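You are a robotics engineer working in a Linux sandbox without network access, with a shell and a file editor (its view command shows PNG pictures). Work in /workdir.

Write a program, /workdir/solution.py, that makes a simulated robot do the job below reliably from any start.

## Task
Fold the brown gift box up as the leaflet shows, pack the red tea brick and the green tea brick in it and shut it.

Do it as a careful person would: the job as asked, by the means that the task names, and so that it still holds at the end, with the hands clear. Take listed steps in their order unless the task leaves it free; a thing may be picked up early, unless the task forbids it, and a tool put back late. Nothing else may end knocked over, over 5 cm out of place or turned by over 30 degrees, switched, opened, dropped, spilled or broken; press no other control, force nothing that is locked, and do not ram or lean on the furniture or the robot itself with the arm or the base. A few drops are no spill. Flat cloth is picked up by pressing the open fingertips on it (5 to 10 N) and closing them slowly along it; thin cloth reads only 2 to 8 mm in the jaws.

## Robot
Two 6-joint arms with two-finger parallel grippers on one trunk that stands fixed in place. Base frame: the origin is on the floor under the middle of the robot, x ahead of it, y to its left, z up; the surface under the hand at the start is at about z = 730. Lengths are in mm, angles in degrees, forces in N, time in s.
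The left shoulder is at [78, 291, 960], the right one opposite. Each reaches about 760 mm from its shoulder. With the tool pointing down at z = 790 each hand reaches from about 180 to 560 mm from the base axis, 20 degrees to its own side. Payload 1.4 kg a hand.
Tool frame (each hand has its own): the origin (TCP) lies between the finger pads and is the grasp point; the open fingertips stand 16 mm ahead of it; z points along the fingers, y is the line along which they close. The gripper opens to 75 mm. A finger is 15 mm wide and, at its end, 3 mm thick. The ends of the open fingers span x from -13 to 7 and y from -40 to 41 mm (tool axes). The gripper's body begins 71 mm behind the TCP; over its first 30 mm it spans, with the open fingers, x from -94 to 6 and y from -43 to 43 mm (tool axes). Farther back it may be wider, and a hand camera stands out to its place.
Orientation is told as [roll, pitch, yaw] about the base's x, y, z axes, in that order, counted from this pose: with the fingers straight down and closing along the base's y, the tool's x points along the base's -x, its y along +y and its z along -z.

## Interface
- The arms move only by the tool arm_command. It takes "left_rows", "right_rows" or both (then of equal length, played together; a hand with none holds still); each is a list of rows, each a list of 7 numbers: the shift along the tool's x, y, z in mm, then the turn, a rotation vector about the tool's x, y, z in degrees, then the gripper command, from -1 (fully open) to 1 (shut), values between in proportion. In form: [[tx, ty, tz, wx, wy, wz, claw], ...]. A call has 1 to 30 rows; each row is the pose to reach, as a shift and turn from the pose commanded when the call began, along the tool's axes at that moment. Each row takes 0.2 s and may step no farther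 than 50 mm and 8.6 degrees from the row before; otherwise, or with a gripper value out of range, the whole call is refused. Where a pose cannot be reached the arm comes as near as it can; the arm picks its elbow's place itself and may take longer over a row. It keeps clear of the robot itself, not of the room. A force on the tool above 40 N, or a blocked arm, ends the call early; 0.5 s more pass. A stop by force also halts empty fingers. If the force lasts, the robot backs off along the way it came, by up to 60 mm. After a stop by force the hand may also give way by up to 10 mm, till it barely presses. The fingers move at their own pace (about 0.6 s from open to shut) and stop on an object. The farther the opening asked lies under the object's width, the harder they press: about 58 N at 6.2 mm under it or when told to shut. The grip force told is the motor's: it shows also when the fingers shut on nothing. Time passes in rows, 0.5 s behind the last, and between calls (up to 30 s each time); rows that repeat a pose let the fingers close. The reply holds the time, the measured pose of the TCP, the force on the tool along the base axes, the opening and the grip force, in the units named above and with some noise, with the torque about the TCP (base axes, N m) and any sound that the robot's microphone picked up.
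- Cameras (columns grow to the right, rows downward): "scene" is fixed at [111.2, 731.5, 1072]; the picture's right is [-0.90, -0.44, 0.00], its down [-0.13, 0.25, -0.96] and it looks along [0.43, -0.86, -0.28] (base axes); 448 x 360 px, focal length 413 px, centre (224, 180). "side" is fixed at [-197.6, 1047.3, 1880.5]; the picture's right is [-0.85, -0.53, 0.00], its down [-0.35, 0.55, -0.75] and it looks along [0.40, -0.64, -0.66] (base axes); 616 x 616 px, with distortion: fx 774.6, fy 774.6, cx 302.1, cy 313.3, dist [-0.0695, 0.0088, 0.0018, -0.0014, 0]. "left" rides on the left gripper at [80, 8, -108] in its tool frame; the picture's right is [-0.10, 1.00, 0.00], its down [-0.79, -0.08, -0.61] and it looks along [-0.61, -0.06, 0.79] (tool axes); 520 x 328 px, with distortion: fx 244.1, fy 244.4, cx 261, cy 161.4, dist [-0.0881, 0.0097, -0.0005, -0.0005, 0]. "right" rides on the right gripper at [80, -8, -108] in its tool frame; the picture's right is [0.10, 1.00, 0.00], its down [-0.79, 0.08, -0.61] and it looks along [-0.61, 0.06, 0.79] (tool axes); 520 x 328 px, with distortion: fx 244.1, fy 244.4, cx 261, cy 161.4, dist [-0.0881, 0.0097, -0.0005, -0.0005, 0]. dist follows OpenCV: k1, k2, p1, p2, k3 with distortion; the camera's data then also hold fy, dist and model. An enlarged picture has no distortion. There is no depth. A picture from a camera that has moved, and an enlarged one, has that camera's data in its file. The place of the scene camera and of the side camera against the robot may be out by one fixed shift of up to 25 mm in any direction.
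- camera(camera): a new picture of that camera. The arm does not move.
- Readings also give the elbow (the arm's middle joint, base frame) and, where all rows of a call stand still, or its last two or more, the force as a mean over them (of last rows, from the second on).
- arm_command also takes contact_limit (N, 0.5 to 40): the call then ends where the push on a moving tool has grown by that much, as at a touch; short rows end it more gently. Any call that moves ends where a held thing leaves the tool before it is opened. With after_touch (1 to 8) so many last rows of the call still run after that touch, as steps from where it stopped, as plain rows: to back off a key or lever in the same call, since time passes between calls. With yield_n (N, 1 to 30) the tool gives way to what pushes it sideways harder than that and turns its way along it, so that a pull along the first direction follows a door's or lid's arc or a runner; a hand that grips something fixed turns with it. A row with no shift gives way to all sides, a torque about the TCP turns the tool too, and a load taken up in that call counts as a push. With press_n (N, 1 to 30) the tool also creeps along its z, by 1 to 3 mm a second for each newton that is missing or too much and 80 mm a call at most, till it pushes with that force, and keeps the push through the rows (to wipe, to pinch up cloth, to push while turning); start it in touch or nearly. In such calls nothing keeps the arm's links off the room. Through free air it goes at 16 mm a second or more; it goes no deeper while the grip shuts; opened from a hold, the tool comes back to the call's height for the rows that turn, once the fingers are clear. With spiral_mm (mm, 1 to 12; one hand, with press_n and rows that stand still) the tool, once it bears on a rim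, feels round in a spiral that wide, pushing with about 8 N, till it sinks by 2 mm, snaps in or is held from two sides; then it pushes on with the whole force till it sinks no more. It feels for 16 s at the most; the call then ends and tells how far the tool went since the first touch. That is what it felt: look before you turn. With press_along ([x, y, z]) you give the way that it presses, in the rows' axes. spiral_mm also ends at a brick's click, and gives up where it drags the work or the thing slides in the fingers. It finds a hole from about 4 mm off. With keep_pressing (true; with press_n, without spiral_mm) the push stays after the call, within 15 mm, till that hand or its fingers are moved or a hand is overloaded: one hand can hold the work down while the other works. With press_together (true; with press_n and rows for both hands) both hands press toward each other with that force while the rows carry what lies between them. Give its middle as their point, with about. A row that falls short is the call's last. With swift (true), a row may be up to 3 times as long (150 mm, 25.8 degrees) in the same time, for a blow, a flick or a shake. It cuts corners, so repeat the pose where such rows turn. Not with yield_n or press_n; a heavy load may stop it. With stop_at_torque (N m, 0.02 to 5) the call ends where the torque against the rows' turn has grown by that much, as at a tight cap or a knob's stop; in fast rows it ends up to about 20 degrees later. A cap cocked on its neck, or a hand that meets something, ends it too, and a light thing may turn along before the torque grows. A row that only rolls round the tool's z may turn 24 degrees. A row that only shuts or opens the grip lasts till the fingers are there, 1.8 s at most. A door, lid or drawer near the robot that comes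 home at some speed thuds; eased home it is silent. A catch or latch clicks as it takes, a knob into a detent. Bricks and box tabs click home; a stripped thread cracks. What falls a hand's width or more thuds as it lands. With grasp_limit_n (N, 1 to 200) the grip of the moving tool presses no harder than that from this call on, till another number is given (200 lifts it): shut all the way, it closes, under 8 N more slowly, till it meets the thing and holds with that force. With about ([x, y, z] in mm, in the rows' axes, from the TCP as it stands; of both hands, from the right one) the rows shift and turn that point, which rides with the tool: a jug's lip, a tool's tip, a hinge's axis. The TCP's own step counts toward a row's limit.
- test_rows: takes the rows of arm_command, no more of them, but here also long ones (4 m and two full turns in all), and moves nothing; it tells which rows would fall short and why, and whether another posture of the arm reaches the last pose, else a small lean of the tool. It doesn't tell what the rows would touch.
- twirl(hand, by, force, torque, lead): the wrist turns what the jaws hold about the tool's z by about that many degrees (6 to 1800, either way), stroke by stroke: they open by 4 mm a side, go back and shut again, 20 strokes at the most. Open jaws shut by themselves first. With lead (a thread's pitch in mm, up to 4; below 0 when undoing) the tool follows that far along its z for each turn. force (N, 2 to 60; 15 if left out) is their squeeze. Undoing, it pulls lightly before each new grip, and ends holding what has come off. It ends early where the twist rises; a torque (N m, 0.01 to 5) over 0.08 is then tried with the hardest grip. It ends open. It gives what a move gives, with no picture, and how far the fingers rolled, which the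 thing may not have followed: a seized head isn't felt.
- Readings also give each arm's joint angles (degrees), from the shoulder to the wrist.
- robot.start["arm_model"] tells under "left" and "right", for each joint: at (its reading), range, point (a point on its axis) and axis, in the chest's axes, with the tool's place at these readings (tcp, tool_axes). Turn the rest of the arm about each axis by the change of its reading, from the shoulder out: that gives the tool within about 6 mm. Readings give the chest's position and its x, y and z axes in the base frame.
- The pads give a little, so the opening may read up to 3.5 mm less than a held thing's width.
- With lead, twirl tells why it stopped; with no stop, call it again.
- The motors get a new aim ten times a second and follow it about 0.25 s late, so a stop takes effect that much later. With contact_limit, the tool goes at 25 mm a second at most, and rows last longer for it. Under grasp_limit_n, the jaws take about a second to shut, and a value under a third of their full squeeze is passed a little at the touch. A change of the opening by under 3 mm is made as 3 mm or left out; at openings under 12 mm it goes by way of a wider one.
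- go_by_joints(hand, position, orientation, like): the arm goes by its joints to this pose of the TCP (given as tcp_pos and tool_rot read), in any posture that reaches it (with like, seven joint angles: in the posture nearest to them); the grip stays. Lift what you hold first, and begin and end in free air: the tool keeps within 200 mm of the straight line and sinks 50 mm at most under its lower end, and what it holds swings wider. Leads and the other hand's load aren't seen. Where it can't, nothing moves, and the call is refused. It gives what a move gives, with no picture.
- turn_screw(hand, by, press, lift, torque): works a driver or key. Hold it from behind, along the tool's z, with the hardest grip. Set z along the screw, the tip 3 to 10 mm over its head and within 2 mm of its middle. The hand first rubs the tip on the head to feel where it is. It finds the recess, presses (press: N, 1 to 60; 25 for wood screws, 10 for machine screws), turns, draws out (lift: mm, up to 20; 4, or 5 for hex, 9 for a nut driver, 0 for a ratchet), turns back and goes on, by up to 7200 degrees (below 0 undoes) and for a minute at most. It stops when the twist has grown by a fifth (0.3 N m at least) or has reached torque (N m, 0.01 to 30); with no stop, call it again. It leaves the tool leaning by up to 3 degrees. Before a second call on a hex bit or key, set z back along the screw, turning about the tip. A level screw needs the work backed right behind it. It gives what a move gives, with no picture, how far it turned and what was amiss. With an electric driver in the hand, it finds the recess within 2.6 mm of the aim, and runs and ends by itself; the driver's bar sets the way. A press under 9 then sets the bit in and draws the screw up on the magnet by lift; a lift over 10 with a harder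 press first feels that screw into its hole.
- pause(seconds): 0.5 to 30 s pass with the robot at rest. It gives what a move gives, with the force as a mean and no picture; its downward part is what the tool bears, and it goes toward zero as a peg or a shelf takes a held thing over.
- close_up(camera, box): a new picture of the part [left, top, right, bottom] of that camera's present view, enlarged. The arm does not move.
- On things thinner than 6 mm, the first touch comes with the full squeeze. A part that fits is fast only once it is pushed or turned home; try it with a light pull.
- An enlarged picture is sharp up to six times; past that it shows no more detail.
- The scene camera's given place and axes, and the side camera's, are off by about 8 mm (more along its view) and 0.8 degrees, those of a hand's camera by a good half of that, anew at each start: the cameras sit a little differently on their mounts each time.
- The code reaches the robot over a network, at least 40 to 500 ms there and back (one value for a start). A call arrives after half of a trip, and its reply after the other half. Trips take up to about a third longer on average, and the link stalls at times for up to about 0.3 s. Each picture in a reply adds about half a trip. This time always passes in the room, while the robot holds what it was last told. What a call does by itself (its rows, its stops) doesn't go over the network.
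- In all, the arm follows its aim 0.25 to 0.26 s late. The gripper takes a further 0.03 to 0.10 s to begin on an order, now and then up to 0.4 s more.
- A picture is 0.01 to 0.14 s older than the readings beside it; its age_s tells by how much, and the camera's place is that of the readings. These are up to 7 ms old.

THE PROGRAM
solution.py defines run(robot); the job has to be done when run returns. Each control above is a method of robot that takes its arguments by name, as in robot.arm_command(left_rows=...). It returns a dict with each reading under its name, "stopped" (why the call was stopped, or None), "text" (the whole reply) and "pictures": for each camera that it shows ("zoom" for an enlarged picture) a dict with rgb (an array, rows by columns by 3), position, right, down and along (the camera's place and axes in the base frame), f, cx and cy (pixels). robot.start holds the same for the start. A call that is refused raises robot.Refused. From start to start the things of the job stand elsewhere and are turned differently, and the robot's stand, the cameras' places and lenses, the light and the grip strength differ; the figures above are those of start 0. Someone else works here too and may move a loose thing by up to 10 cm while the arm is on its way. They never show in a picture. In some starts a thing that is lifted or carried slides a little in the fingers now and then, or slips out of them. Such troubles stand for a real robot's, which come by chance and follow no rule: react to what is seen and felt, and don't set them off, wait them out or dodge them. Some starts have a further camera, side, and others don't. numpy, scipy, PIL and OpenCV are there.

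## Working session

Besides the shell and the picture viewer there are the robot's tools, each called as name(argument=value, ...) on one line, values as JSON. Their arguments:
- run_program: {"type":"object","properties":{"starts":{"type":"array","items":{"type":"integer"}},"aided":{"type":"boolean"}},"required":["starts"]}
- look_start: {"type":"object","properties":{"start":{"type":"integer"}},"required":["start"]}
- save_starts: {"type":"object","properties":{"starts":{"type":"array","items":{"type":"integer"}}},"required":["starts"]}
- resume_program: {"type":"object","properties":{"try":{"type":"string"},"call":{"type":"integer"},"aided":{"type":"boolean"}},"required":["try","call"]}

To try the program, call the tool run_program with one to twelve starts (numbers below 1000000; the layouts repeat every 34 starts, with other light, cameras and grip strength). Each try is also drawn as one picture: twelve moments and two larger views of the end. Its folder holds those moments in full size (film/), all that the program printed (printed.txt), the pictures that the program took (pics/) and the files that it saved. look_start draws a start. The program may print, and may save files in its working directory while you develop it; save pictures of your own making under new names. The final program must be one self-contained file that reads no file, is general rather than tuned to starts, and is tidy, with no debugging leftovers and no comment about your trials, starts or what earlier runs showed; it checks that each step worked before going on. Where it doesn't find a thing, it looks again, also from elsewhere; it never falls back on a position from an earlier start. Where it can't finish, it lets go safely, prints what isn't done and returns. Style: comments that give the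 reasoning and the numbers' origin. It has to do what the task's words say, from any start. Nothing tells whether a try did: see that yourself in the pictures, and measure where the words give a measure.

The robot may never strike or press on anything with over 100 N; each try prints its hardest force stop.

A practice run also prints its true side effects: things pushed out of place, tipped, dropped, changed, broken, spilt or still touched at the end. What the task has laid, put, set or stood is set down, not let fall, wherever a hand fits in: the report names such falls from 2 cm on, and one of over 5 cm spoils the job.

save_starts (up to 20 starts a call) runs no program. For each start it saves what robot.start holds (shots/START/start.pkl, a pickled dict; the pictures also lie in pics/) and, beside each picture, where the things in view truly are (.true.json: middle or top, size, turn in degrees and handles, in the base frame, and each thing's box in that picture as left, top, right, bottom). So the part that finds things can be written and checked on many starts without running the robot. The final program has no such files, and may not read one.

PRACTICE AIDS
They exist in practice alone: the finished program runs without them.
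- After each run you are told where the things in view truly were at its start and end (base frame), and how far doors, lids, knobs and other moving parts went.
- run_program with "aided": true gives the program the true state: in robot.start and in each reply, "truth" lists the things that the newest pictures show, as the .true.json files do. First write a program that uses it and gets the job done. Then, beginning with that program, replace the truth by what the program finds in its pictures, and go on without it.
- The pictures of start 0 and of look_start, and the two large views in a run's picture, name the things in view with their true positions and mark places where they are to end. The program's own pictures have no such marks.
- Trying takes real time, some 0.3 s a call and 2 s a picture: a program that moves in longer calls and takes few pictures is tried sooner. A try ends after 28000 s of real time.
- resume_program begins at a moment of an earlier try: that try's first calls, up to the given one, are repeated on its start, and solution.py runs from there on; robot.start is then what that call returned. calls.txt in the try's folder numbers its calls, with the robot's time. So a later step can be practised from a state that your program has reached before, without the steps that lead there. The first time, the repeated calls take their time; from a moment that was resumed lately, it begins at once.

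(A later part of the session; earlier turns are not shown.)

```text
truly, parts that move: brown gift box left front ear turns from 90 (shut) to 0 (open) degrees: -0 at the start, -17.6 to 140 on the way, 89.5 at the end; brown gift box inner wall turns from 90 (shut) to 0 (open) degrees: 0 at the start, 0 to 111.2 on the way, 94.9 at the end; brown gift box wall top turns from 90 (shut) to 0 (open) degrees: -0 at the start, -0.1 to 105.8 on the way, 84.9 at the end; brown gift box front wall turns from 90 (shut) to 0 (open) degrees: -0 at the start, -0.4 to 91.7 on the way, 89.3 at the end; brown gift box left side turns from 90 (shut) to 0 (open) degrees: 0 at the start, 0 to 142.1 on the way, 89.6 at the end; brown gift box right front ear turns from 90 (shut) to 0 (open) degrees: -0 at the start, -17.1 to 138.8 on the way, 89.5 at the end; brown gift box right side turns from 90 (shut) to 0 (open) degrees: 0 at the start, 0 to 141.9 on the way, 89.6 at the end; brown gift box left back ear turns from 90 (shut) to 0 (open) degrees: 0 at the start, -17.6 to 146.7 on the way, 89.5 at the end
6 s: room where the red brick lay
33 s: room where the green brick lay
60 s: left side
191 s: right side
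300 s: left front ear
373 s: right front ear
412 s: inner wall
458 s: front wall
515 s: tabs
579 s: right back ear
676 s: left back ear
720 s: lid flap
799 s: left lid wing
966 s: right lid wing
1032 s: right lid wing is tried again: stopped in row 17 (left hand): the held thing left the tool; the commanded pose is now the measured one
1045 s: right lid wing
1141 s: back wall
1188 s: red tea brick
1238 s: green tea brick
1290 s: lid

start 1014: the program ran to its end; ended at 1284 s after 566 calls; force stops 0; side effects: none; picture: runs/059_start1014/film.png
truly, at the start (base frame, mm): brown gift box middle [453.0, 14.0, 731.0], turned -104.0 degrees; red tea brick middle [519.0, 277.0, 741.0], turned 82.0 degrees; brown gift box inside top [455.0, 13.0, 733.0], turned -104.0 degrees; green tea brick middle [453.0, -177.0, 741.0], turned 72.0 degrees
truly, at the end (base frame, mm): brown gift box middle [364.0, 40.0, 731.0], turned -16.0 degrees; red tea brick middle [333.0, 49.0, 744.0], turned 163.0 degrees; brown gift box inside top [365.0, 42.0, 733.0], turned -16.0 degrees; green tea brick middle [394.0, 37.0, 744.0], turned 163.0 degrees; brown gift box left back ear middle [325.0, 117.0, 751.0], turned to 89.6 degrees (shut 90.0, open 0.0); brown gift box back wall middle [383.0, 105.0, 751.0], turned to 86.9 degrees (shut 90.0, open 0.0); brown gift box left lid wing middle [293.0, 66.0, 755.0], turned to 96.3 degrees (shut 90.0, open 0.0); brown gift box left side middle [286.0, 63.0, 751.0], turned to 89.2 degrees (shut 90.0, open 0.0); brown gift box right back ear middle [439.0, 84.0, 751.0], turned to 89.5 degrees (shut 90.0, open 0.0); brown gift box lid middle [366.0, 47.0, 769.0], turned to 94.1 degrees (shut 90.0, open 0.0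); brown gift box wall top middle [346.0, -21.0, 771.0], turned to 81.6 degrees (shut 90.0, open 0.0); brown gift box right front ear middle [402.0, -37.0, 751.0], turned to 89.5 degrees (shut 90.0, open 0.0); brown gift box front wall middle [345.0, -24.0, 751.0], turned to 89.3 degrees (shut 90.0, open 0.0); brown gift box inner wall middle [347.0, -18.0, 752.0], turned to 98.2 degrees (shut 90.0, open 0.0); brown gift box lid flap middle [348.0, -13.0, 753.0], turned to 84.2 degrees (shut 90.0, open 0.0); brown gift box left front ear middle [291.0, -5.0, 751.0], turned to 89.5 degrees (shut 90.0, open 0.0)
truly, parts that move: brown gift box left front ear turns from 90 (shut) to 0 (open) degrees: -0 at the start, -19.5 to 139.3 on the way, 89.5 at the end; brown gift box inner wall turns from 90 (shut) to 0 (open) degrees: 0 at the start, 0 to 109.3 on the way, 98.2 at the end; brown gift box wall top turns from 90 (shut) to 0 (open) degrees: -0 at the start, -0 to 105.2 on the way, 81.6 at the end; brown gift box front wall turns from 90 (shut) to 0 (open) degrees: -0 at the start, -0.4 to 92 on the way, 89.3 at the end; brown gift box left side turns from 90 (shut) to 0 (open) degrees: 0 at the start, 0 to 142.7 on the way, 89.2 at the end; brown gift box right front ear turns from 90 (shut) to 0 (open) degrees: -0 at the start, -14.8 to 139.7 on the way, 89.5 at the end; brown gift box left back ear turns from 90 (shut) to 0 (open) degrees: 0 at the start, -19.4 to 146.6 on the way, 89.6 at the end; brown gift box right side turns from 90 (shut) to 0 (open) degrees: 0 at the start, 0 to 141.3 on the way, 89.2 at the end
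6 s: room where the red brick lay
32 s: room where the green brick lay
52 s: left side
186 s: right side
296 s: left front ear
369 s: right front ear
409 s: inner wall
454 s: front wall
512 s: tabs
572 s: right back ear
663 s: left back ear
706 s: lid flap
782 s: left lid wing
943 s: right lid wing
1053 s: back wall
1100 s: red tea brick
1151 s: green tea brick
1202 s: lid

start 1015: the program ran to its end; ended at 1283 s after 553 calls; force stops 0; side effects: none; picture: runs/059_start1015/film.png
truly, at the start (base frame, mm): brown gift box middle [392.0, 52.0, 731.0], turned -89.0 degrees; red tea brick middle [453.0, 277.0, 741.0], turned -135.0 degrees; brown gift box inside top [394.0, 52.0, 733.0], turned -89.0 degrees; green tea brick middle [447.0, -216.0, 741.0], turned -155.0 degrees; brown gift box left side middle [391.0, 153.0, 731.0], turned to 0.0 degrees (shut 90.0, open 0.0); brown gift box left front ear middle [303.0, 151.0, 731.0], turned to -0.0 degrees (shut 90.0, open 0.0); brown gift box left back ear middle [476.0, 154.0, 731.0], turned to 0.0 degrees (shut 90.0, open 0.0); brown gift box front wall middle [306.0, 51.0, 731.0], turned to -0.0 degrees (shut 90.0, open 0.0); brown gift box wall top middle [283.0, 50.0, 731.0], turned to -0.0 degrees (shut 90.0, open 0.0); brown gift box inner wall middle [260.0, 50.0, 731.0], turned to 0.0 degrees (shut 90.0, open 0.0); brown gift box back wall middle [478.0, 53.0, 731.0], turned to -0.0 degrees (shut 90.0, open 0.0); brown gift box left lid wing middle [560.0, 146.0, 731.0], turned to 0.0 degrees (shut 90.0, open 0.0); brown gift box right side middle [394.0, -49.0, 731.0], turned to 0.0 degrees (shut 90.0, open 0.0); brown gift box right front ear middle [306.0, -50.0,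 731.0], turned to -0.0 degrees (shut 90.0, open 0.0); brown gift box lid middle [559.0, 54.0, 731.0], turned to 0.0 degrees (shut 90.0, open 0.0); brown gift box right back ear middle [479.0, -48.0, 731.0], turned to 0.0 degrees (shut 90.0, open 0.0)
truly, at the end (base frame, mm): brown gift box middle [358.0, -84.0, 731.0], turned -16.0 degrees; red tea brick middle [327.0, -77.0, 744.0], turned -16.0 degrees; brown gift box inside top [359.0, -82.0, 733.0], turned -16.0 degrees; green tea brick middle [388.0, -91.0, 744.0], turned -16.0 degrees; brown gift box wall top middle [341.0, -145.0, 771.0], turned to 85.2 degrees (shut 90.0, open 0.0); brown gift box front wall middle [340.0, -148.0, 751.0], turned to 89.2 degrees (shut 90.0, open 0.0); brown gift box right front ear middle [396.0, -161.0, 751.0], turned to 89.5 degrees (shut 90.0, open 0.0); brown gift box inner wall middle [342.0, -141.0, 752.0], turned to 93.7 degrees (shut 90.0, open 0.0); brown gift box lid flap middle [343.0, -137.0, 753.0], turned to 85.1 degrees (shut 90.0, open 0.0); brown gift box left front ear middle [286.0, -129.0, 751.0], turned to 89.5 degrees (shut 90.0, open 0.0); brown gift box lid middle [360.0, -77.0, 769.0], turned to 94.3 degrees (shut 90.0, open 0.0); brown gift box right side middle [437.0, -106.0, 751.0], turned to 89.2 degrees (shut 90.0, open 0.0); brown gift box right lid wing middle [432.0, -100.0, 755.0], turned to 96.2 degrees (shut 90.0, open 0.0); brown gift box left side middle [280.0, -62.0, 751.0], turned to 89.2 degrees (shut 90.0, open 0.0); brown gift box left lid wing middle [287.0, -59.0, 755.0], turned to 95.8 degrees (shut 90.0, open 0.0); brown gift box right back ear middle [433.0, -39.0, 751.0], turned to 89.3 degrees (shut 90.0, open 0.0)
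truly, parts that move: brown gift box left side turns from 90 (shut) to 0 (open) degrees: 0 at the start, 0 to 140.1 on the way, 89.2 at the end; brown gift box left front ear turns from 90 (shut) to 0 (open) degrees: -0 at the start, -12.3 to 139.8 on the way, 89.5 at the end; brown gift box left back ear turns from 90 (shut) to 0 (open) degrees: 0 at the start, -12.2 to 147.2 on the way, 89.5 at the end; brown gift box front wall turns from 90 (shut) to 0 (open) degrees: -0 at the start, -0.4 to 92.2 on the way, 89.2 at the end; brown gift box wall top turns from 90 (shut) to 0 (open) degrees: -0 at the start, -0 to 101 on the way, 85.2 at the end; brown gift box inner wall turns from 90 (shut) to 0 (open) degrees: 0 at the start, 0 to 110 on the way, 93.7 at the end; brown gift box back wall turns from 90 (shut) to 0 (open) degrees: -0 at the start, -1.4 to 90.7 on the way, 86.9 at the end; brown gift box left lid wing turns from 90 (shut) to 0 (open) degrees: 0 at the start, 0 to 162.3 on the way, 95.8 at the end
4 s: room where the red brick lay
34 s: room where the green brick lay
53 s: left side
185 s: right side
329 s: left front ear
370 s: right front ear
417 s: inner wall
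461 s: front wall
519 s: tabs
610 s: right back ear
705 s: left back ear
747 s: lid flap
824 s: left lid wing
960 s: right lid wing
1066 s: back wall
1115 s: red tea brick
1174 s: green tea brick
1199 s: lid

start 1016: the program ran to its end; ended at 1291 s after 575 calls; force stops 0; side effects: none; picture: runs/059_start1016/film.png
truly, at the start (base frame, mm): brown gift box middle [391.0, 131.0, 731.0], turned -83.0 degrees; red tea brick middle [474.0, 329.0, 741.0], turned -115.0 degrees; brown gift box inside top [393.0, 132.0, 733.0], turned -83.0 degrees; green tea brick middle [380.0, -97.0, 741.0], turned -140.0 degrees; brown gift box left side middle [379.0, 232.0, 731.0], turned to 0.0 degrees (shut 90.0, open 0.0); brown gift box left front ear middle [292.0, 221.0, 731.0], turned to -0.0 degrees (shut 90.0, open 0.0); brown gift box left back ear middle [464.0, 242.0, 731.0], turned to 0.0 degrees (shut 90.0, open 0.0); brown gift box front wall middle [306.0, 121.0, 731.0], turned to -0.0 degrees (shut 90.0, open 0.0); brown gift box left lid wing middle [549.0, 243.0, 731.0], turned to 0.0 degrees (shut 90.0, open 0.0); brown gift box wall top middle [283.0, 118.0, 731.0], turned to -0.0 degrees (shut 90.0, open 0.0); brown gift box back wall middle [477.0, 142.0, 731.0], turned to -0.0 degrees (shut 90.0, open 0.0); brown gift box inner wall middle [261.0, 115.0, 731.0], turned to 0.0 degrees (shut 90.0, open 0.0); brown gift box lid middle [557.0, 152.0, 731.0], turned to 0.0 degrees (shut 90.0, open 0.0); brown gift box right side middle [404.0, 31.0, 731.0], turned to 0.0 degrees (shut 90.0, open 0.0); brown gift box right front ear middle [317.0, 20.0, 731.0], turned to -0.0 degrees (shut 90.0, open 0.0); brown gift box right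 back ear middle [489.0, 42.0, 731.0], turned to 0.0 degrees (shut 90.0, open 0.0)
truly, at the end (base frame, mm): brown gift box middle [357.0, -79.0, 731.0], turned -15.0 degrees; red tea brick middle [326.0, -66.0, 744.0], turned -17.0 degrees; brown gift box inside top [357.0, -78.0, 733.0], turned -15.0 degrees; green tea brick middle [386.0, -88.0, 744.0], turned -15.0 degrees; brown gift box wall top middle [341.0, -141.0, 771.0], turned to 85.8 degrees (shut 90.0, open 0.0); brown gift box front wall middle [340.0, -144.0, 751.0], turned to 89.2 degrees (shut 90.0, open 0.0); brown gift box right front ear middle [396.0, -155.0, 751.0], turned to 89.5 degrees (shut 90.0, open 0.0); brown gift box inner wall middle [342.0, -137.0, 752.0], turned to 93.1 degrees (shut 90.0, open 0.0); brown gift box lid flap middle [343.0, -133.0, 755.0], turned to 85.9 degrees (shut 90.0, open 0.0); brown gift box left front ear middle [285.0, -126.0, 751.0], turned to 89.5 degrees (shut 90.0, open 0.0); brown gift box lid middle [359.0, -72.0, 770.0], turned to 93.3 degrees (shut 90.0, open 0.0); brown gift box right side middle [436.0, -100.0, 751.0], turned to 90.4 degrees (shut 90.0, open 0.0); brown gift box right lid wing middle [431.0, -94.0, 756.0], turned to 97.9 degrees (shut 90.0, open 0.0); brown gift box left side middle [278.0, -58.0, 751.0], turned to 89.0 degrees (shut 90.0, open 0.0); brown gift box left lid wing middle [286.0, -55.0, 756.0], turned to 98.0 degrees (shut 90.0, open 0.0); brown gift box right back ear middle [430.0, -33.0, 751.0], turned to 89.3 degrees (shut 90.0, open 0.0)
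truly, parts that move: brown gift box left side turns from 90 (shut) to 0 (open) degrees: 0 at the start, 0 to 140.2 on the way, 89 at the end; brown gift box left front ear turns from 90 (shut) to 0 (open) degrees: -0 at the start, -12.6 to 139.3 on the way, 89.5 at the end; brown gift box left back ear turns from 90 (shut) to 0 (open) degrees: 0 at the start, -12.5 to 147 on the way, 89.3 at the end; brown gift box front wall turns from 90 (shut) to 0 (open) degrees: -0 at the start, -0.3 to 92.4 on the way, 89.2 at the end; brown gift box left lid wing turns from 90 (shut) to 0 (open) degrees: 0 at the start, 0 to 164.9 on the way, 98 at the end; brown gift box wall top turns from 90 (shut) to 0 (open) degrees: -0 at the start, -0 to 100.5 on the way, 85.8 at the end; brown gift box back wall turns from 90 (shut) to 0 (open) degrees: -0 at the start, -2.7 to 90.7 on the way, 86.8 at the end; brown gift box inner wall turns from 90 (shut) to 0 (open) degrees: 0 at the start, 0 to 110.3 on the way, 93.1 at the end
5 s: room where the red brick lay
31 s: room where the green brick lay
51 s: left side
182 s: right side
294 s: left front ear
370 s: right front ear
409 s: inner wall
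454 s: front wall
510 s: tabs
579 s: right back ear
653 s: left back ear
696 s: left lid wing
807 s: lid flap
944 s: right lid wing
1076 s: back wall
1125 s: red tea brick
1185 s: green tea brick
1209 s: lid

start 1017: the program ran to its end; ended at 1273 s after 558 calls; force stops 0; side effects: none; picture: runs/059_start1017/film.png
truly, at the start (base frame, mm): brown gift box middle [449.0, 122.0, 731.0], turned -91.0 degrees; red tea brick middle [480.0, 282.0, 741.0], turned -115.0 degrees; brown gift box inside top [451.0, 122.0, 733.0], turned -91.0 degrees; green tea brick middle [515.0, -176.0, 741.0], turned 125.0 degrees; brown gift box left front ear middle [364.0, 224.0, 731.0], turned to -0.0 degrees (shut 90.0, open 0.0); brown gift box inner wall middle [318.0, 124.0, 731.0], turned to 0.0 degrees (shut 90.0, open 0.0); brown gift box wall top middle [340.0, 124.0, 731.0], turned to -0.0 degrees (shut 90.0, open 0.0); brown gift box front wall middle [363.0, 123.0, 731.0], turned to -0.0 degrees (shut 90.0, open 0.0); brown gift box left side middle [452.0, 223.0, 731.0], turned to 0.0 degrees (shut 90.0, open 0.0); brown gift box right front ear middle [360.0, 23.0, 731.0], turned to -0.0 degrees (shut 90.0, open 0.0); brown gift box left back ear middle [537.0, 221.0, 731.0], turned to 0.0 degrees (shut 90.0, open 0.0); brown gift box back wall middle [536.0, 120.0, 731.0], turned to -0.0 degrees (shut 90.0, open 0.0); brown gift box right side middle [447.0, 20.0, 731.0], turned to 0.0 degrees (shut 90.0, open 0.0); brown gift box left lid wing middle [621.0, 209.0, 731.0], turned to 0.0 degrees (shut 90.0, open 0.0); brown gift box right back ear middle [533.0, 19.0, 731.0], turned to 0.0 degrees (shut 90.0, open 0.0); brown gift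 box lid middle [617.0, 118.0, 731.0], turned to 0.0 degrees (shut 90.0, open 0.0)
truly, at the end (base frame, mm): brown gift box middle [362.0, -80.0, 731.0], turned -162.0 degrees; red tea brick middle [391.0, -74.0, 744.0], turned -162.0 degrees; brown gift box inside top [363.0, -81.0, 733.0], turned -162.0 degrees; green tea brick middle [332.0, -88.0, 744.0], turned 18.0 degrees; brown gift box right back ear middle [326.0, -158.0, 751.0], turned to 89.6 degrees (shut 90.0, open 0.0); brown gift box back wall middle [383.0, -144.0, 751.0], turned to 86.9 degrees (shut 90.0, open 0.0); brown gift box right lid wing middle [293.0, -107.0, 755.0], turned to 97.9 degrees (shut 90.0, open 0.0); brown gift box right side middle [285.0, -105.0, 751.0], turned to 89.1 degrees (shut 90.0, open 0.0); brown gift box left back ear middle [439.0, -121.0, 751.0], turned to 89.6 degrees (shut 90.0, open 0.0); brown gift box lid middle [365.0, -86.0, 770.0], turned to 93.9 degrees (shut 90.0, open 0.0); brown gift box right front ear middle [288.0, -37.0, 751.0], turned to 89.5 degrees (shut 90.0, open 0.0); brown gift box left lid wing middle [436.0, -61.0, 755.0], turned to 96.2 degrees (shut 90.0, open 0.0); brown gift box left side middle [440.0, -54.0, 751.0], turned to 89.1 degrees (shut 90.0, open 0.0); brown gift box lid flap middle [345.0, -27.0, 754.0], turned to 84.9 degrees (shut 90.0, open 0.0); brown gift box wall top middle [343.0, -19.0, 771.0], turned to 80.7 degrees (shut 90.0, open 0.0); brown gift box inner wall middle [344.0, -23.0, 752.0], turned to 98.6 degrees (shut 90.0, open 0.0)
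truly, parts that move: brown gift box left front ear turns from 90 (shut) to 0 (open) degrees: -0 at the start, -12.9 to 139.3 on the way, 89.5 at the end; brown gift box inner wall turns from 90 (shut) to 0 (open) degrees: 0 at the start, -0.2 to 110.1 on the way, 98.6 at the end; brown gift box wall top turns from 90 (shut) to 0 (open) degrees: -0 at the start, -0 to 100.8 on the way, 80.7 at the end; brown gift box front wall turns from 90 (shut) to 0 (open) degrees: -0 at the start, -1.7 to 92.6 on the way, 89.3 at the end; brown gift box left side turns from 90 (shut) to 0 (open) degrees: 0 at the start, 0 to 140.4 on the way, 89.1 at the end; brown gift box right front ear turns from 90 (shut) to 0 (open) degrees: -0 at the start, -11.6 to 139 on the way, 89.5 at the end; brown gift box left back ear turns from 90 (shut) to 0 (open) degrees: 0 at the start, -12.9 to 147.9 on the way, 89.6 at the end; brown gift box back wall turns from 90 (shut) to 0 (open) degrees: -0 at the start, -3.6 to 90.7 on the way, 86.9 at the end
4 s: room where the red brick lay
31 s: room where the green brick lay
51 s: left side
180 s: right side
291 s: left front ear
369 s: right front ear
409 s: inner wall
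456 s: front wall
515 s: tabs
588 s: right back ear
680 s: left back ear
721 s: right lid wing
876 s: lid flap
954 s: left lid wing
1065 s: back wall
1112 s: green tea brick
1161 s: red tea brick
1187 s: lid

start 1018: the program ran to its end; ended at 1442 s after 634 calls; force stops 0; side effects: none; picture: runs/059_start1018/film.png
truly, at the start (base frame, mm): brown gift box middle [503.0, -6.0, 731.0], turned 94.0 degrees; red tea brick middle [417.0, 222.0, 741.0], turned -136.0 degrees; brown gift box inside top [502.0, -6.0, 733.0], turned 94.0 degrees; green tea brick middle [436.0, -252.0, 741.0], turned -102.0 degrees; brown gift box left lid wing middle [341.0, -109.0, 731.0], turned to 0.0 degrees (shut 90.0, open 0.0); brown gift box left back ear middle [425.0, -112.0, 731.0], turned to 0.0 degrees (shut 90.0, open 0.0); brown gift box lid flap middle [260.0, -23.0, 731.0], turned to 0.0 degrees (shut 90.0, open 0.0); brown gift box lid middle [337.0, -18.0, 731.0], turned to 0.0 degrees (shut 90.0, open 0.0); brown gift box back wall middle [417.0, -12.0, 731.0], turned to -0.0 degrees (shut 90.0, open 0.0); brown gift box left side middle [511.0, -107.0, 731.0], turned to 0.0 degrees (shut 90.0, open 0.0); brown gift box right lid wing middle [328.0, 73.0, 731.0], turned to 0.0 degrees (shut 90.0, open 0.0); brown gift box right back ear middle [411.0, 89.0, 731.0], turned to 0.0 degrees (shut 90.0, open 0.0); brown gift box left front ear middle [598.0, -100.0, 731.0], turned to -0.0 degrees (shut 90.0, open 0.0); brown gift box right side middle [496.0, 95.0, 731.0], turned to 0.0 degrees (shut 90.0, open 0.0); brown gift box front wall middle [589.0, 0.0, 731.0], turned to -0.0 degrees (shut 90.0, open 0.0); brown gift box wall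 top middle [612.0, 2.0, 731.0], turned to -0.0 degrees (shut 90.0, open 0.0)
truly, at the end (base frame, mm): brown gift box middle [361.0, -83.0, 731.0], turned -16.0 degrees; red tea brick middle [326.0, -76.0, 744.0], turned -16.0 degrees; brown gift box inside top [362.0, -81.0, 733.0], turned -16.0 degrees; green tea brick middle [389.0, -88.0, 744.0], turned -16.0 degrees; brown gift box wall top middle [344.0, -144.0, 771.0], turned to 80.5 degrees (shut 90.0, open 0.0); brown gift box front wall middle [343.0, -147.0, 751.0], turned to 89.3 degrees (shut 90.0, open 0.0); brown gift box right front ear middle [400.0, -160.0, 751.0], turned to 89.5 degrees (shut 90.0, open 0.0); brown gift box inner wall middle [345.0, -141.0, 752.0], turned to 98.3 degrees (shut 90.0, open 0.0); brown gift box lid flap middle [346.0, -137.0, 754.0], turned to 89.7 degrees (shut 90.0, open 0.0); brown gift box left front ear middle [289.0, -129.0, 751.0], turned to 89.5 degrees (shut 90.0, open 0.0); brown gift box lid middle [363.0, -78.0, 770.0], turned to 90.5 degrees (shut 90.0, open 0.0); brown gift box right lid wing middle [435.0, -101.0, 756.0], turned to 96.9 degrees (shut 90.0, open 0.0); brown gift box right side middle [440.0, -105.0, 751.0], turned to 88.9 degrees (shut 90.0, open 0.0); brown gift box left lid wing middle [289.0, -60.0, 756.0], turned to 96.2 degrees (shut 90.0, open 0.0); brown gift box left side middle [283.0, -61.0, 751.0], turned to 88.9 degrees (shut 90.0, open 0.0); brown gift box left back ear middle [321.0, -6.0, 751.0], turned to 89.5 degrees (shut 90.0, open 0.0)
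truly, parts that move: brown gift box left lid wing turns from 90 (shut) to 0 (open) degrees: 0 at the start, 0 to 161.1 on the way, 96.2 at the end; brown gift box left back ear turns from 90 (shut) to 0 (open) degrees: 0 at the start, -16.7 to 146.3 on the way, 89.5 at the end; brown gift box lid flap turns from 90 (shut) to 0 (open) degrees: 0 at the start, 0 to 113.6 on the way, 89.7 at the end; brown gift box lid turns from 90 (shut) to 0 (open) degrees: 0 at the start, -0.3 to 90.5 on the way, 90.5 at the end; brown gift box back wall turns from 90 (shut) to 0 (open) degrees: -0 at the start, -2.5 to 90.7 on the way, 90 at the end; brown gift box left side turns from 90 (shut) to 0 (open) degrees: 0 at the start, 0 to 141.7 on the way, 88.9 at the end; brown gift box right lid wing turns from 90 (shut) to 0 (open) degrees: 0 at the start, 0 to 162.2 on the way, 96.9 at the end; brown gift box right back ear turns from 90 (shut) to 0 (open) degrees: 0 at the start, -12.8 to 147 on the way, 89.5 at the end
5 s: room where the red brick lay
34 s: room where the green brick lay
74 s: left side
306 s: right side
452 s: left front ear
494 s: right front ear
540 s: inner wall
586 s: front wall
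645 s: tabs
738 s: right back ear
849 s: left back ear
895 s: lid flap
974 s: left lid wing
1118 s: right lid wing
1227 s: back wall
1276 s: red tea brick
1336 s: green tea brick
1360 s: lid

start 1019: the program ran to its end; ended at 1647 s after 651 calls; force stops 3, the hardest at 40 N; side effects: none; picture: runs/059_start1019/film.png
truly, at the start (base frame, mm): brown gift box middle [444.0, 53.0, 731.0], turned -107.0 degrees; red tea brick middle [432.0, 280.0, 741.0], turned -37.0 degrees; brown gift box inside top [446.0, 52.0, 733.0], turned -107.0 degrees; green tea brick middle [381.0, -134.0, 741.0], turned 66.0 degrees; brown gift box inner wall middle [318.0, 91.0, 731.0], turned to 0.0 degrees (shut 90.0, open 0.0); brown gift box left front ear middle [389.0, 175.0, 731.0], turned to -0.0 degrees (shut 90.0, open 0.0); brown gift box wall top middle [339.0, 84.0, 731.0], turned to -0.0 degrees (shut 90.0, open 0.0); brown gift box front wall middle [361.0, 78.0, 731.0], turned to -0.0 degrees (shut 90.0, open 0.0); brown gift box left side middle [473.0, 150.0, 731.0], turned to 0.0 degrees (shut 90.0, open 0.0); brown gift box right front ear middle [331.0, -19.0, 731.0], turned to -0.0 degrees (shut 90.0, open 0.0); brown gift box right side middle [415.0, -44.0, 731.0], turned to 0.0 degrees (shut 90.0, open 0.0); brown gift box left back ear middle [555.0, 125.0, 731.0], turned to 0.0 degrees (shut 90.0, open 0.0); brown gift box back wall middle [527.0, 28.0, 731.0], turned to -0.0 degrees (shut 90.0, open 0.0); brown gift box right back ear middle [497.0, -68.0, 731.0], turned to 0.0 degrees (shut 90.0, open 0.0)
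truly, at the end (base frame, mm): brown gift box middle [394.0, -29.0, 731.0], turned -168.0 degrees; red tea brick middle [427.0, -16.0, 744.0], turned -168.0 degrees; brown gift box inside top [395.0, -31.0, 733.0], turned -168.0 degrees; green tea brick middle [364.0, -37.0, 744.0], turned 13.0 degrees; brown gift box right back ear middle [349.0, -104.0, 751.0], turned to 89.5 degrees (shut 90.0, open 0.0); brown gift box back wall middle [408.0, -96.0, 751.0], turned to 86.8 degrees (shut 90.0, open 0.0); brown gift box right lid wing middle [321.0, -49.0, 756.0], turned to 95.1 degrees (shut 90.0, open 0.0); brown gift box right side middle [314.0, -46.0, 751.0], turned to 88.9 degrees (shut 90.0, open 0.0); brown gift box left back ear middle [465.0, -79.0, 751.0], turned to 89.5 degrees (shut 90.0, open 0.0); brown gift box lid middle [396.0, -36.0, 771.0], turned to 92.9 degrees (shut 90.0, open 0.0); brown gift box wall top middle [381.0, 33.0, 771.0], turned to 81.9 degrees (shut 90.0, open 0.0); brown gift box front wall middle [381.0, 36.0, 751.0], turned to 89.3 degrees (shut 90.0, open 0.0); brown gift box inner wall middle [382.0, 29.0, 752.0], turned to 96.9 degrees (shut 90.0, open 0.0); brown gift box right front ear middle [325.0, 21.0, 751.0], turned to 89.5 degrees (shut 90.0, open 0.0); brown gift box left front ear middle [438.0, 44.0, 751.0], turned to 89.5 degrees (shut 90.0, open 0.0); brown gift box lid flap middle [383.0, 25.0, 756.0], turned to 86.3 degrees (shut 90.0, open 0.0)
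truly, parts that move: brown gift box inner wall turns from 90 (shut) to 0 (open) degrees: 0 at the start, 0 to 110.4 on the way, 96.9 at the end; brown gift box left front ear turns from 90 (shut) to 0 (open) degrees: -0 at the start, -12.3 to 139.9 on the way, 89.5 at the end; brown gift box wall top turns from 90 (shut) to 0 (open) degrees: -0 at the start, -0.1 to 101.8 on the way, 81.9 at the end; brown gift box front wall turns from 90 (shut) to 0 (open) degrees: -0 at the start, -0.5 to 91.9 on the way, 89.3 at the end; brown gift box left side turns from 90 (shut) to 0 (open) degrees: 0 at the start, 0 to 140.1 on the way, 88.9 at the end; brown gift box right front ear turns from 90 (shut) to 0 (open) degrees: -0 at the start, -16.5 to 138.3 on the way, 89.5 at the end; brown gift box right side turns from 90 (shut) to 0 (open) degrees: 0 at the start, 0 to 141.6 on the way, 88.9 at the end; brown gift box left back ear turns from 90 (shut) to 0 (open) degrees: 0 at the start, -12.3 to 146.1 on the way, 89.5 at the end
4 s: room where the red brick lay
35 s: room where the green brick lay
57 s: left side
211 s: right side
376 s: left front ear
422 s: right front ear
474 s: inner wall
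526 s: front wall
592 s: tabs
717 s: right back ear
797 s: left back ear
846 s: lid flap
934 s: left lid wing
1080 s: right lid wing
1207 s: back wall
1248 s: back wall is tried again: stopped in row 8 (left hand): the force on the tool passed its limit at 40 N (the readings are from after the stop); the commanded pose is now the measured one
1268 s: back wall
1294 s: back wall is tried again: stopped in row 7 (left hand): the force on the tool passed its limit at 40 N (the readings are from after the stop); the commanded pose is now the measured one
1314 s: back wall
1342 s: back wall is tried again: stopped in row 7 (left hand): the force on the tool passed its limit at 40 N (the readings are from after the stop); the commanded pose is now the measured one
1395 s: back wall
1434 s: green tea brick
1499 s: red tea brick
1551 s: lid

start 1020: the program ran to its end; ended at 1276 s after 547 calls; force stops 0; side effects: none; picture: runs/059_start1020/film.png
truly, at the start (base frame, mm): brown gift box middle [387.0, 59.0, 731.0], turned -91.0 degrees; red tea brick middle [427.0, 240.0, 741.0], turned -72.0 degrees; brown gift box inside top [389.0, 59.0, 733.0], turned -91.0 degrees; green tea brick middle [433.0, -203.0, 741.0], turned 52.0 degrees; brown gift box left front ear middle [301.0, 161.0, 731.0], turned to -0.0 degrees (shut 90.0, open 0.0); brown gift box left side middle [389.0, 160.0, 731.0], turned to 0.0 degrees (shut 90.0, open 0.0)
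truly, at the end (base frame, mm): brown gift box middle [358.0, -78.0, 731.0], turned -15.0 degrees; red tea brick middle [327.0, -68.0, 744.0], turned -15.0 degrees; brown gift box inside top [358.0, -77.0, 733.0], turned -15.0 degrees; green tea brick middle [382.0, -89.0, 744.0], turned 166.0 degrees; brown gift box wall top middle [341.0, -140.0, 771.0], turned to 85.3 degrees (shut 90.0, open 0.0); brown gift box front wall middle [340.0, -143.0, 751.0], turned to 89.2 degrees (shut 90.0, open 0.0); brown gift box right front ear middle [397.0, -155.0, 751.0], turned to 89.5 degrees (shut 90.0, open 0.0); brown gift box inner wall middle [342.0, -136.0, 752.0], turned to 93.6 degrees (shut 90.0, open 0.0); brown gift box lid flap middle [343.0, -132.0, 755.0], turned to 85.9 degrees (shut 90.0, open 0.0); brown gift box left front ear middle [286.0, -125.0, 751.0], turned to 89.5 degrees (shut 90.0, open 0.0); brown gift box lid middle [360.0, -72.0, 770.0], turned to 93.4 degrees (shut 90.0, open 0.0); brown gift box right side middle [437.0, -100.0, 751.0], turned to 89.8 degrees (shut 90.0, open 0.0); brown gift box right lid wing middle [432.0, -94.0, 756.0], turned to 97.1 degrees (shut 90.0, open 0.0); brown gift box left side middle [279.0, -57.0, 751.0], turned to 89.0 degrees (shut 90.0, open 0.0); brown gift box left lid wing middle [286.0, -54.0, 756.0], turned to 96.4 degrees (shut 90.0, open 0.0); brown gift box left back ear middle [317.0, -2.0, 751.0], turned to 89.3 degrees (shut 90.0, open 0.0)
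truly, parts that move: brown gift box left front ear turns from 90 (shut) to 0 (open) degrees: -0 at the start, -10.9 to 139.6 on the way, 89.5 at the end; brown gift box left side turns from 90 (shut) to 0 (open) degrees: 0 at the start, 0 to 139.4 on the way, 89 at the end; brown gift box wall top turns from 90 (shut) to 0 (open) degrees: -0 at the start, -0 to 101.6 on the way, 85.3 at the end; brown gift box front wall turns from 90 (shut) to 0 (open) degrees: -0 at the start, -0.4 to 92.1 on the way, 89.2 at the end; brown gift box inner wall turns from 90 (shut) to 0 (open) degrees: 0 at the start, -0.2 to 110.6 on the way, 93.6 at the end; brown gift box left back ear turns from 90 (shut) to 0 (open) degrees: 0 at the start, -10.9 to 143.6 on the way, 89.3 at the end; brown gift box back wall turns from 90 (shut) to 0 (open) degrees: -0 at the start, -3.3 to 90.6 on the way, 86.8 at the end; brown gift box right front ear turns from 90 (shut) to 0 (open) degrees: -0 at the start, -9.3 to 138.9 on the way, 89.5 at the end
6 s: room where the red brick lay
32 s: room where the green brick lay
52 s: left side
182 s: right side
294 s: left front ear
337 s: right front ear
384 s: inner wall
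429 s: front wall
487 s: tabs
580 s: right back ear
659 s: left back ear
703 s: lid flap
778 s: left lid wing
924 s: right lid wing
1056 s: back wall
1105 s: red tea brick
1169 s: green tea brick
1194 s: lid
```

```bash
cd /workdir; cmp solution.py bak/solution_round6.py && echo same; ls runs | grep '^059'
```

```text
same
059_start1011
059_start1012
059_start1013
059_start1014
059_start1015
059_start1016
059_start1017
059_start1018
059_start1019
059_start1020
```

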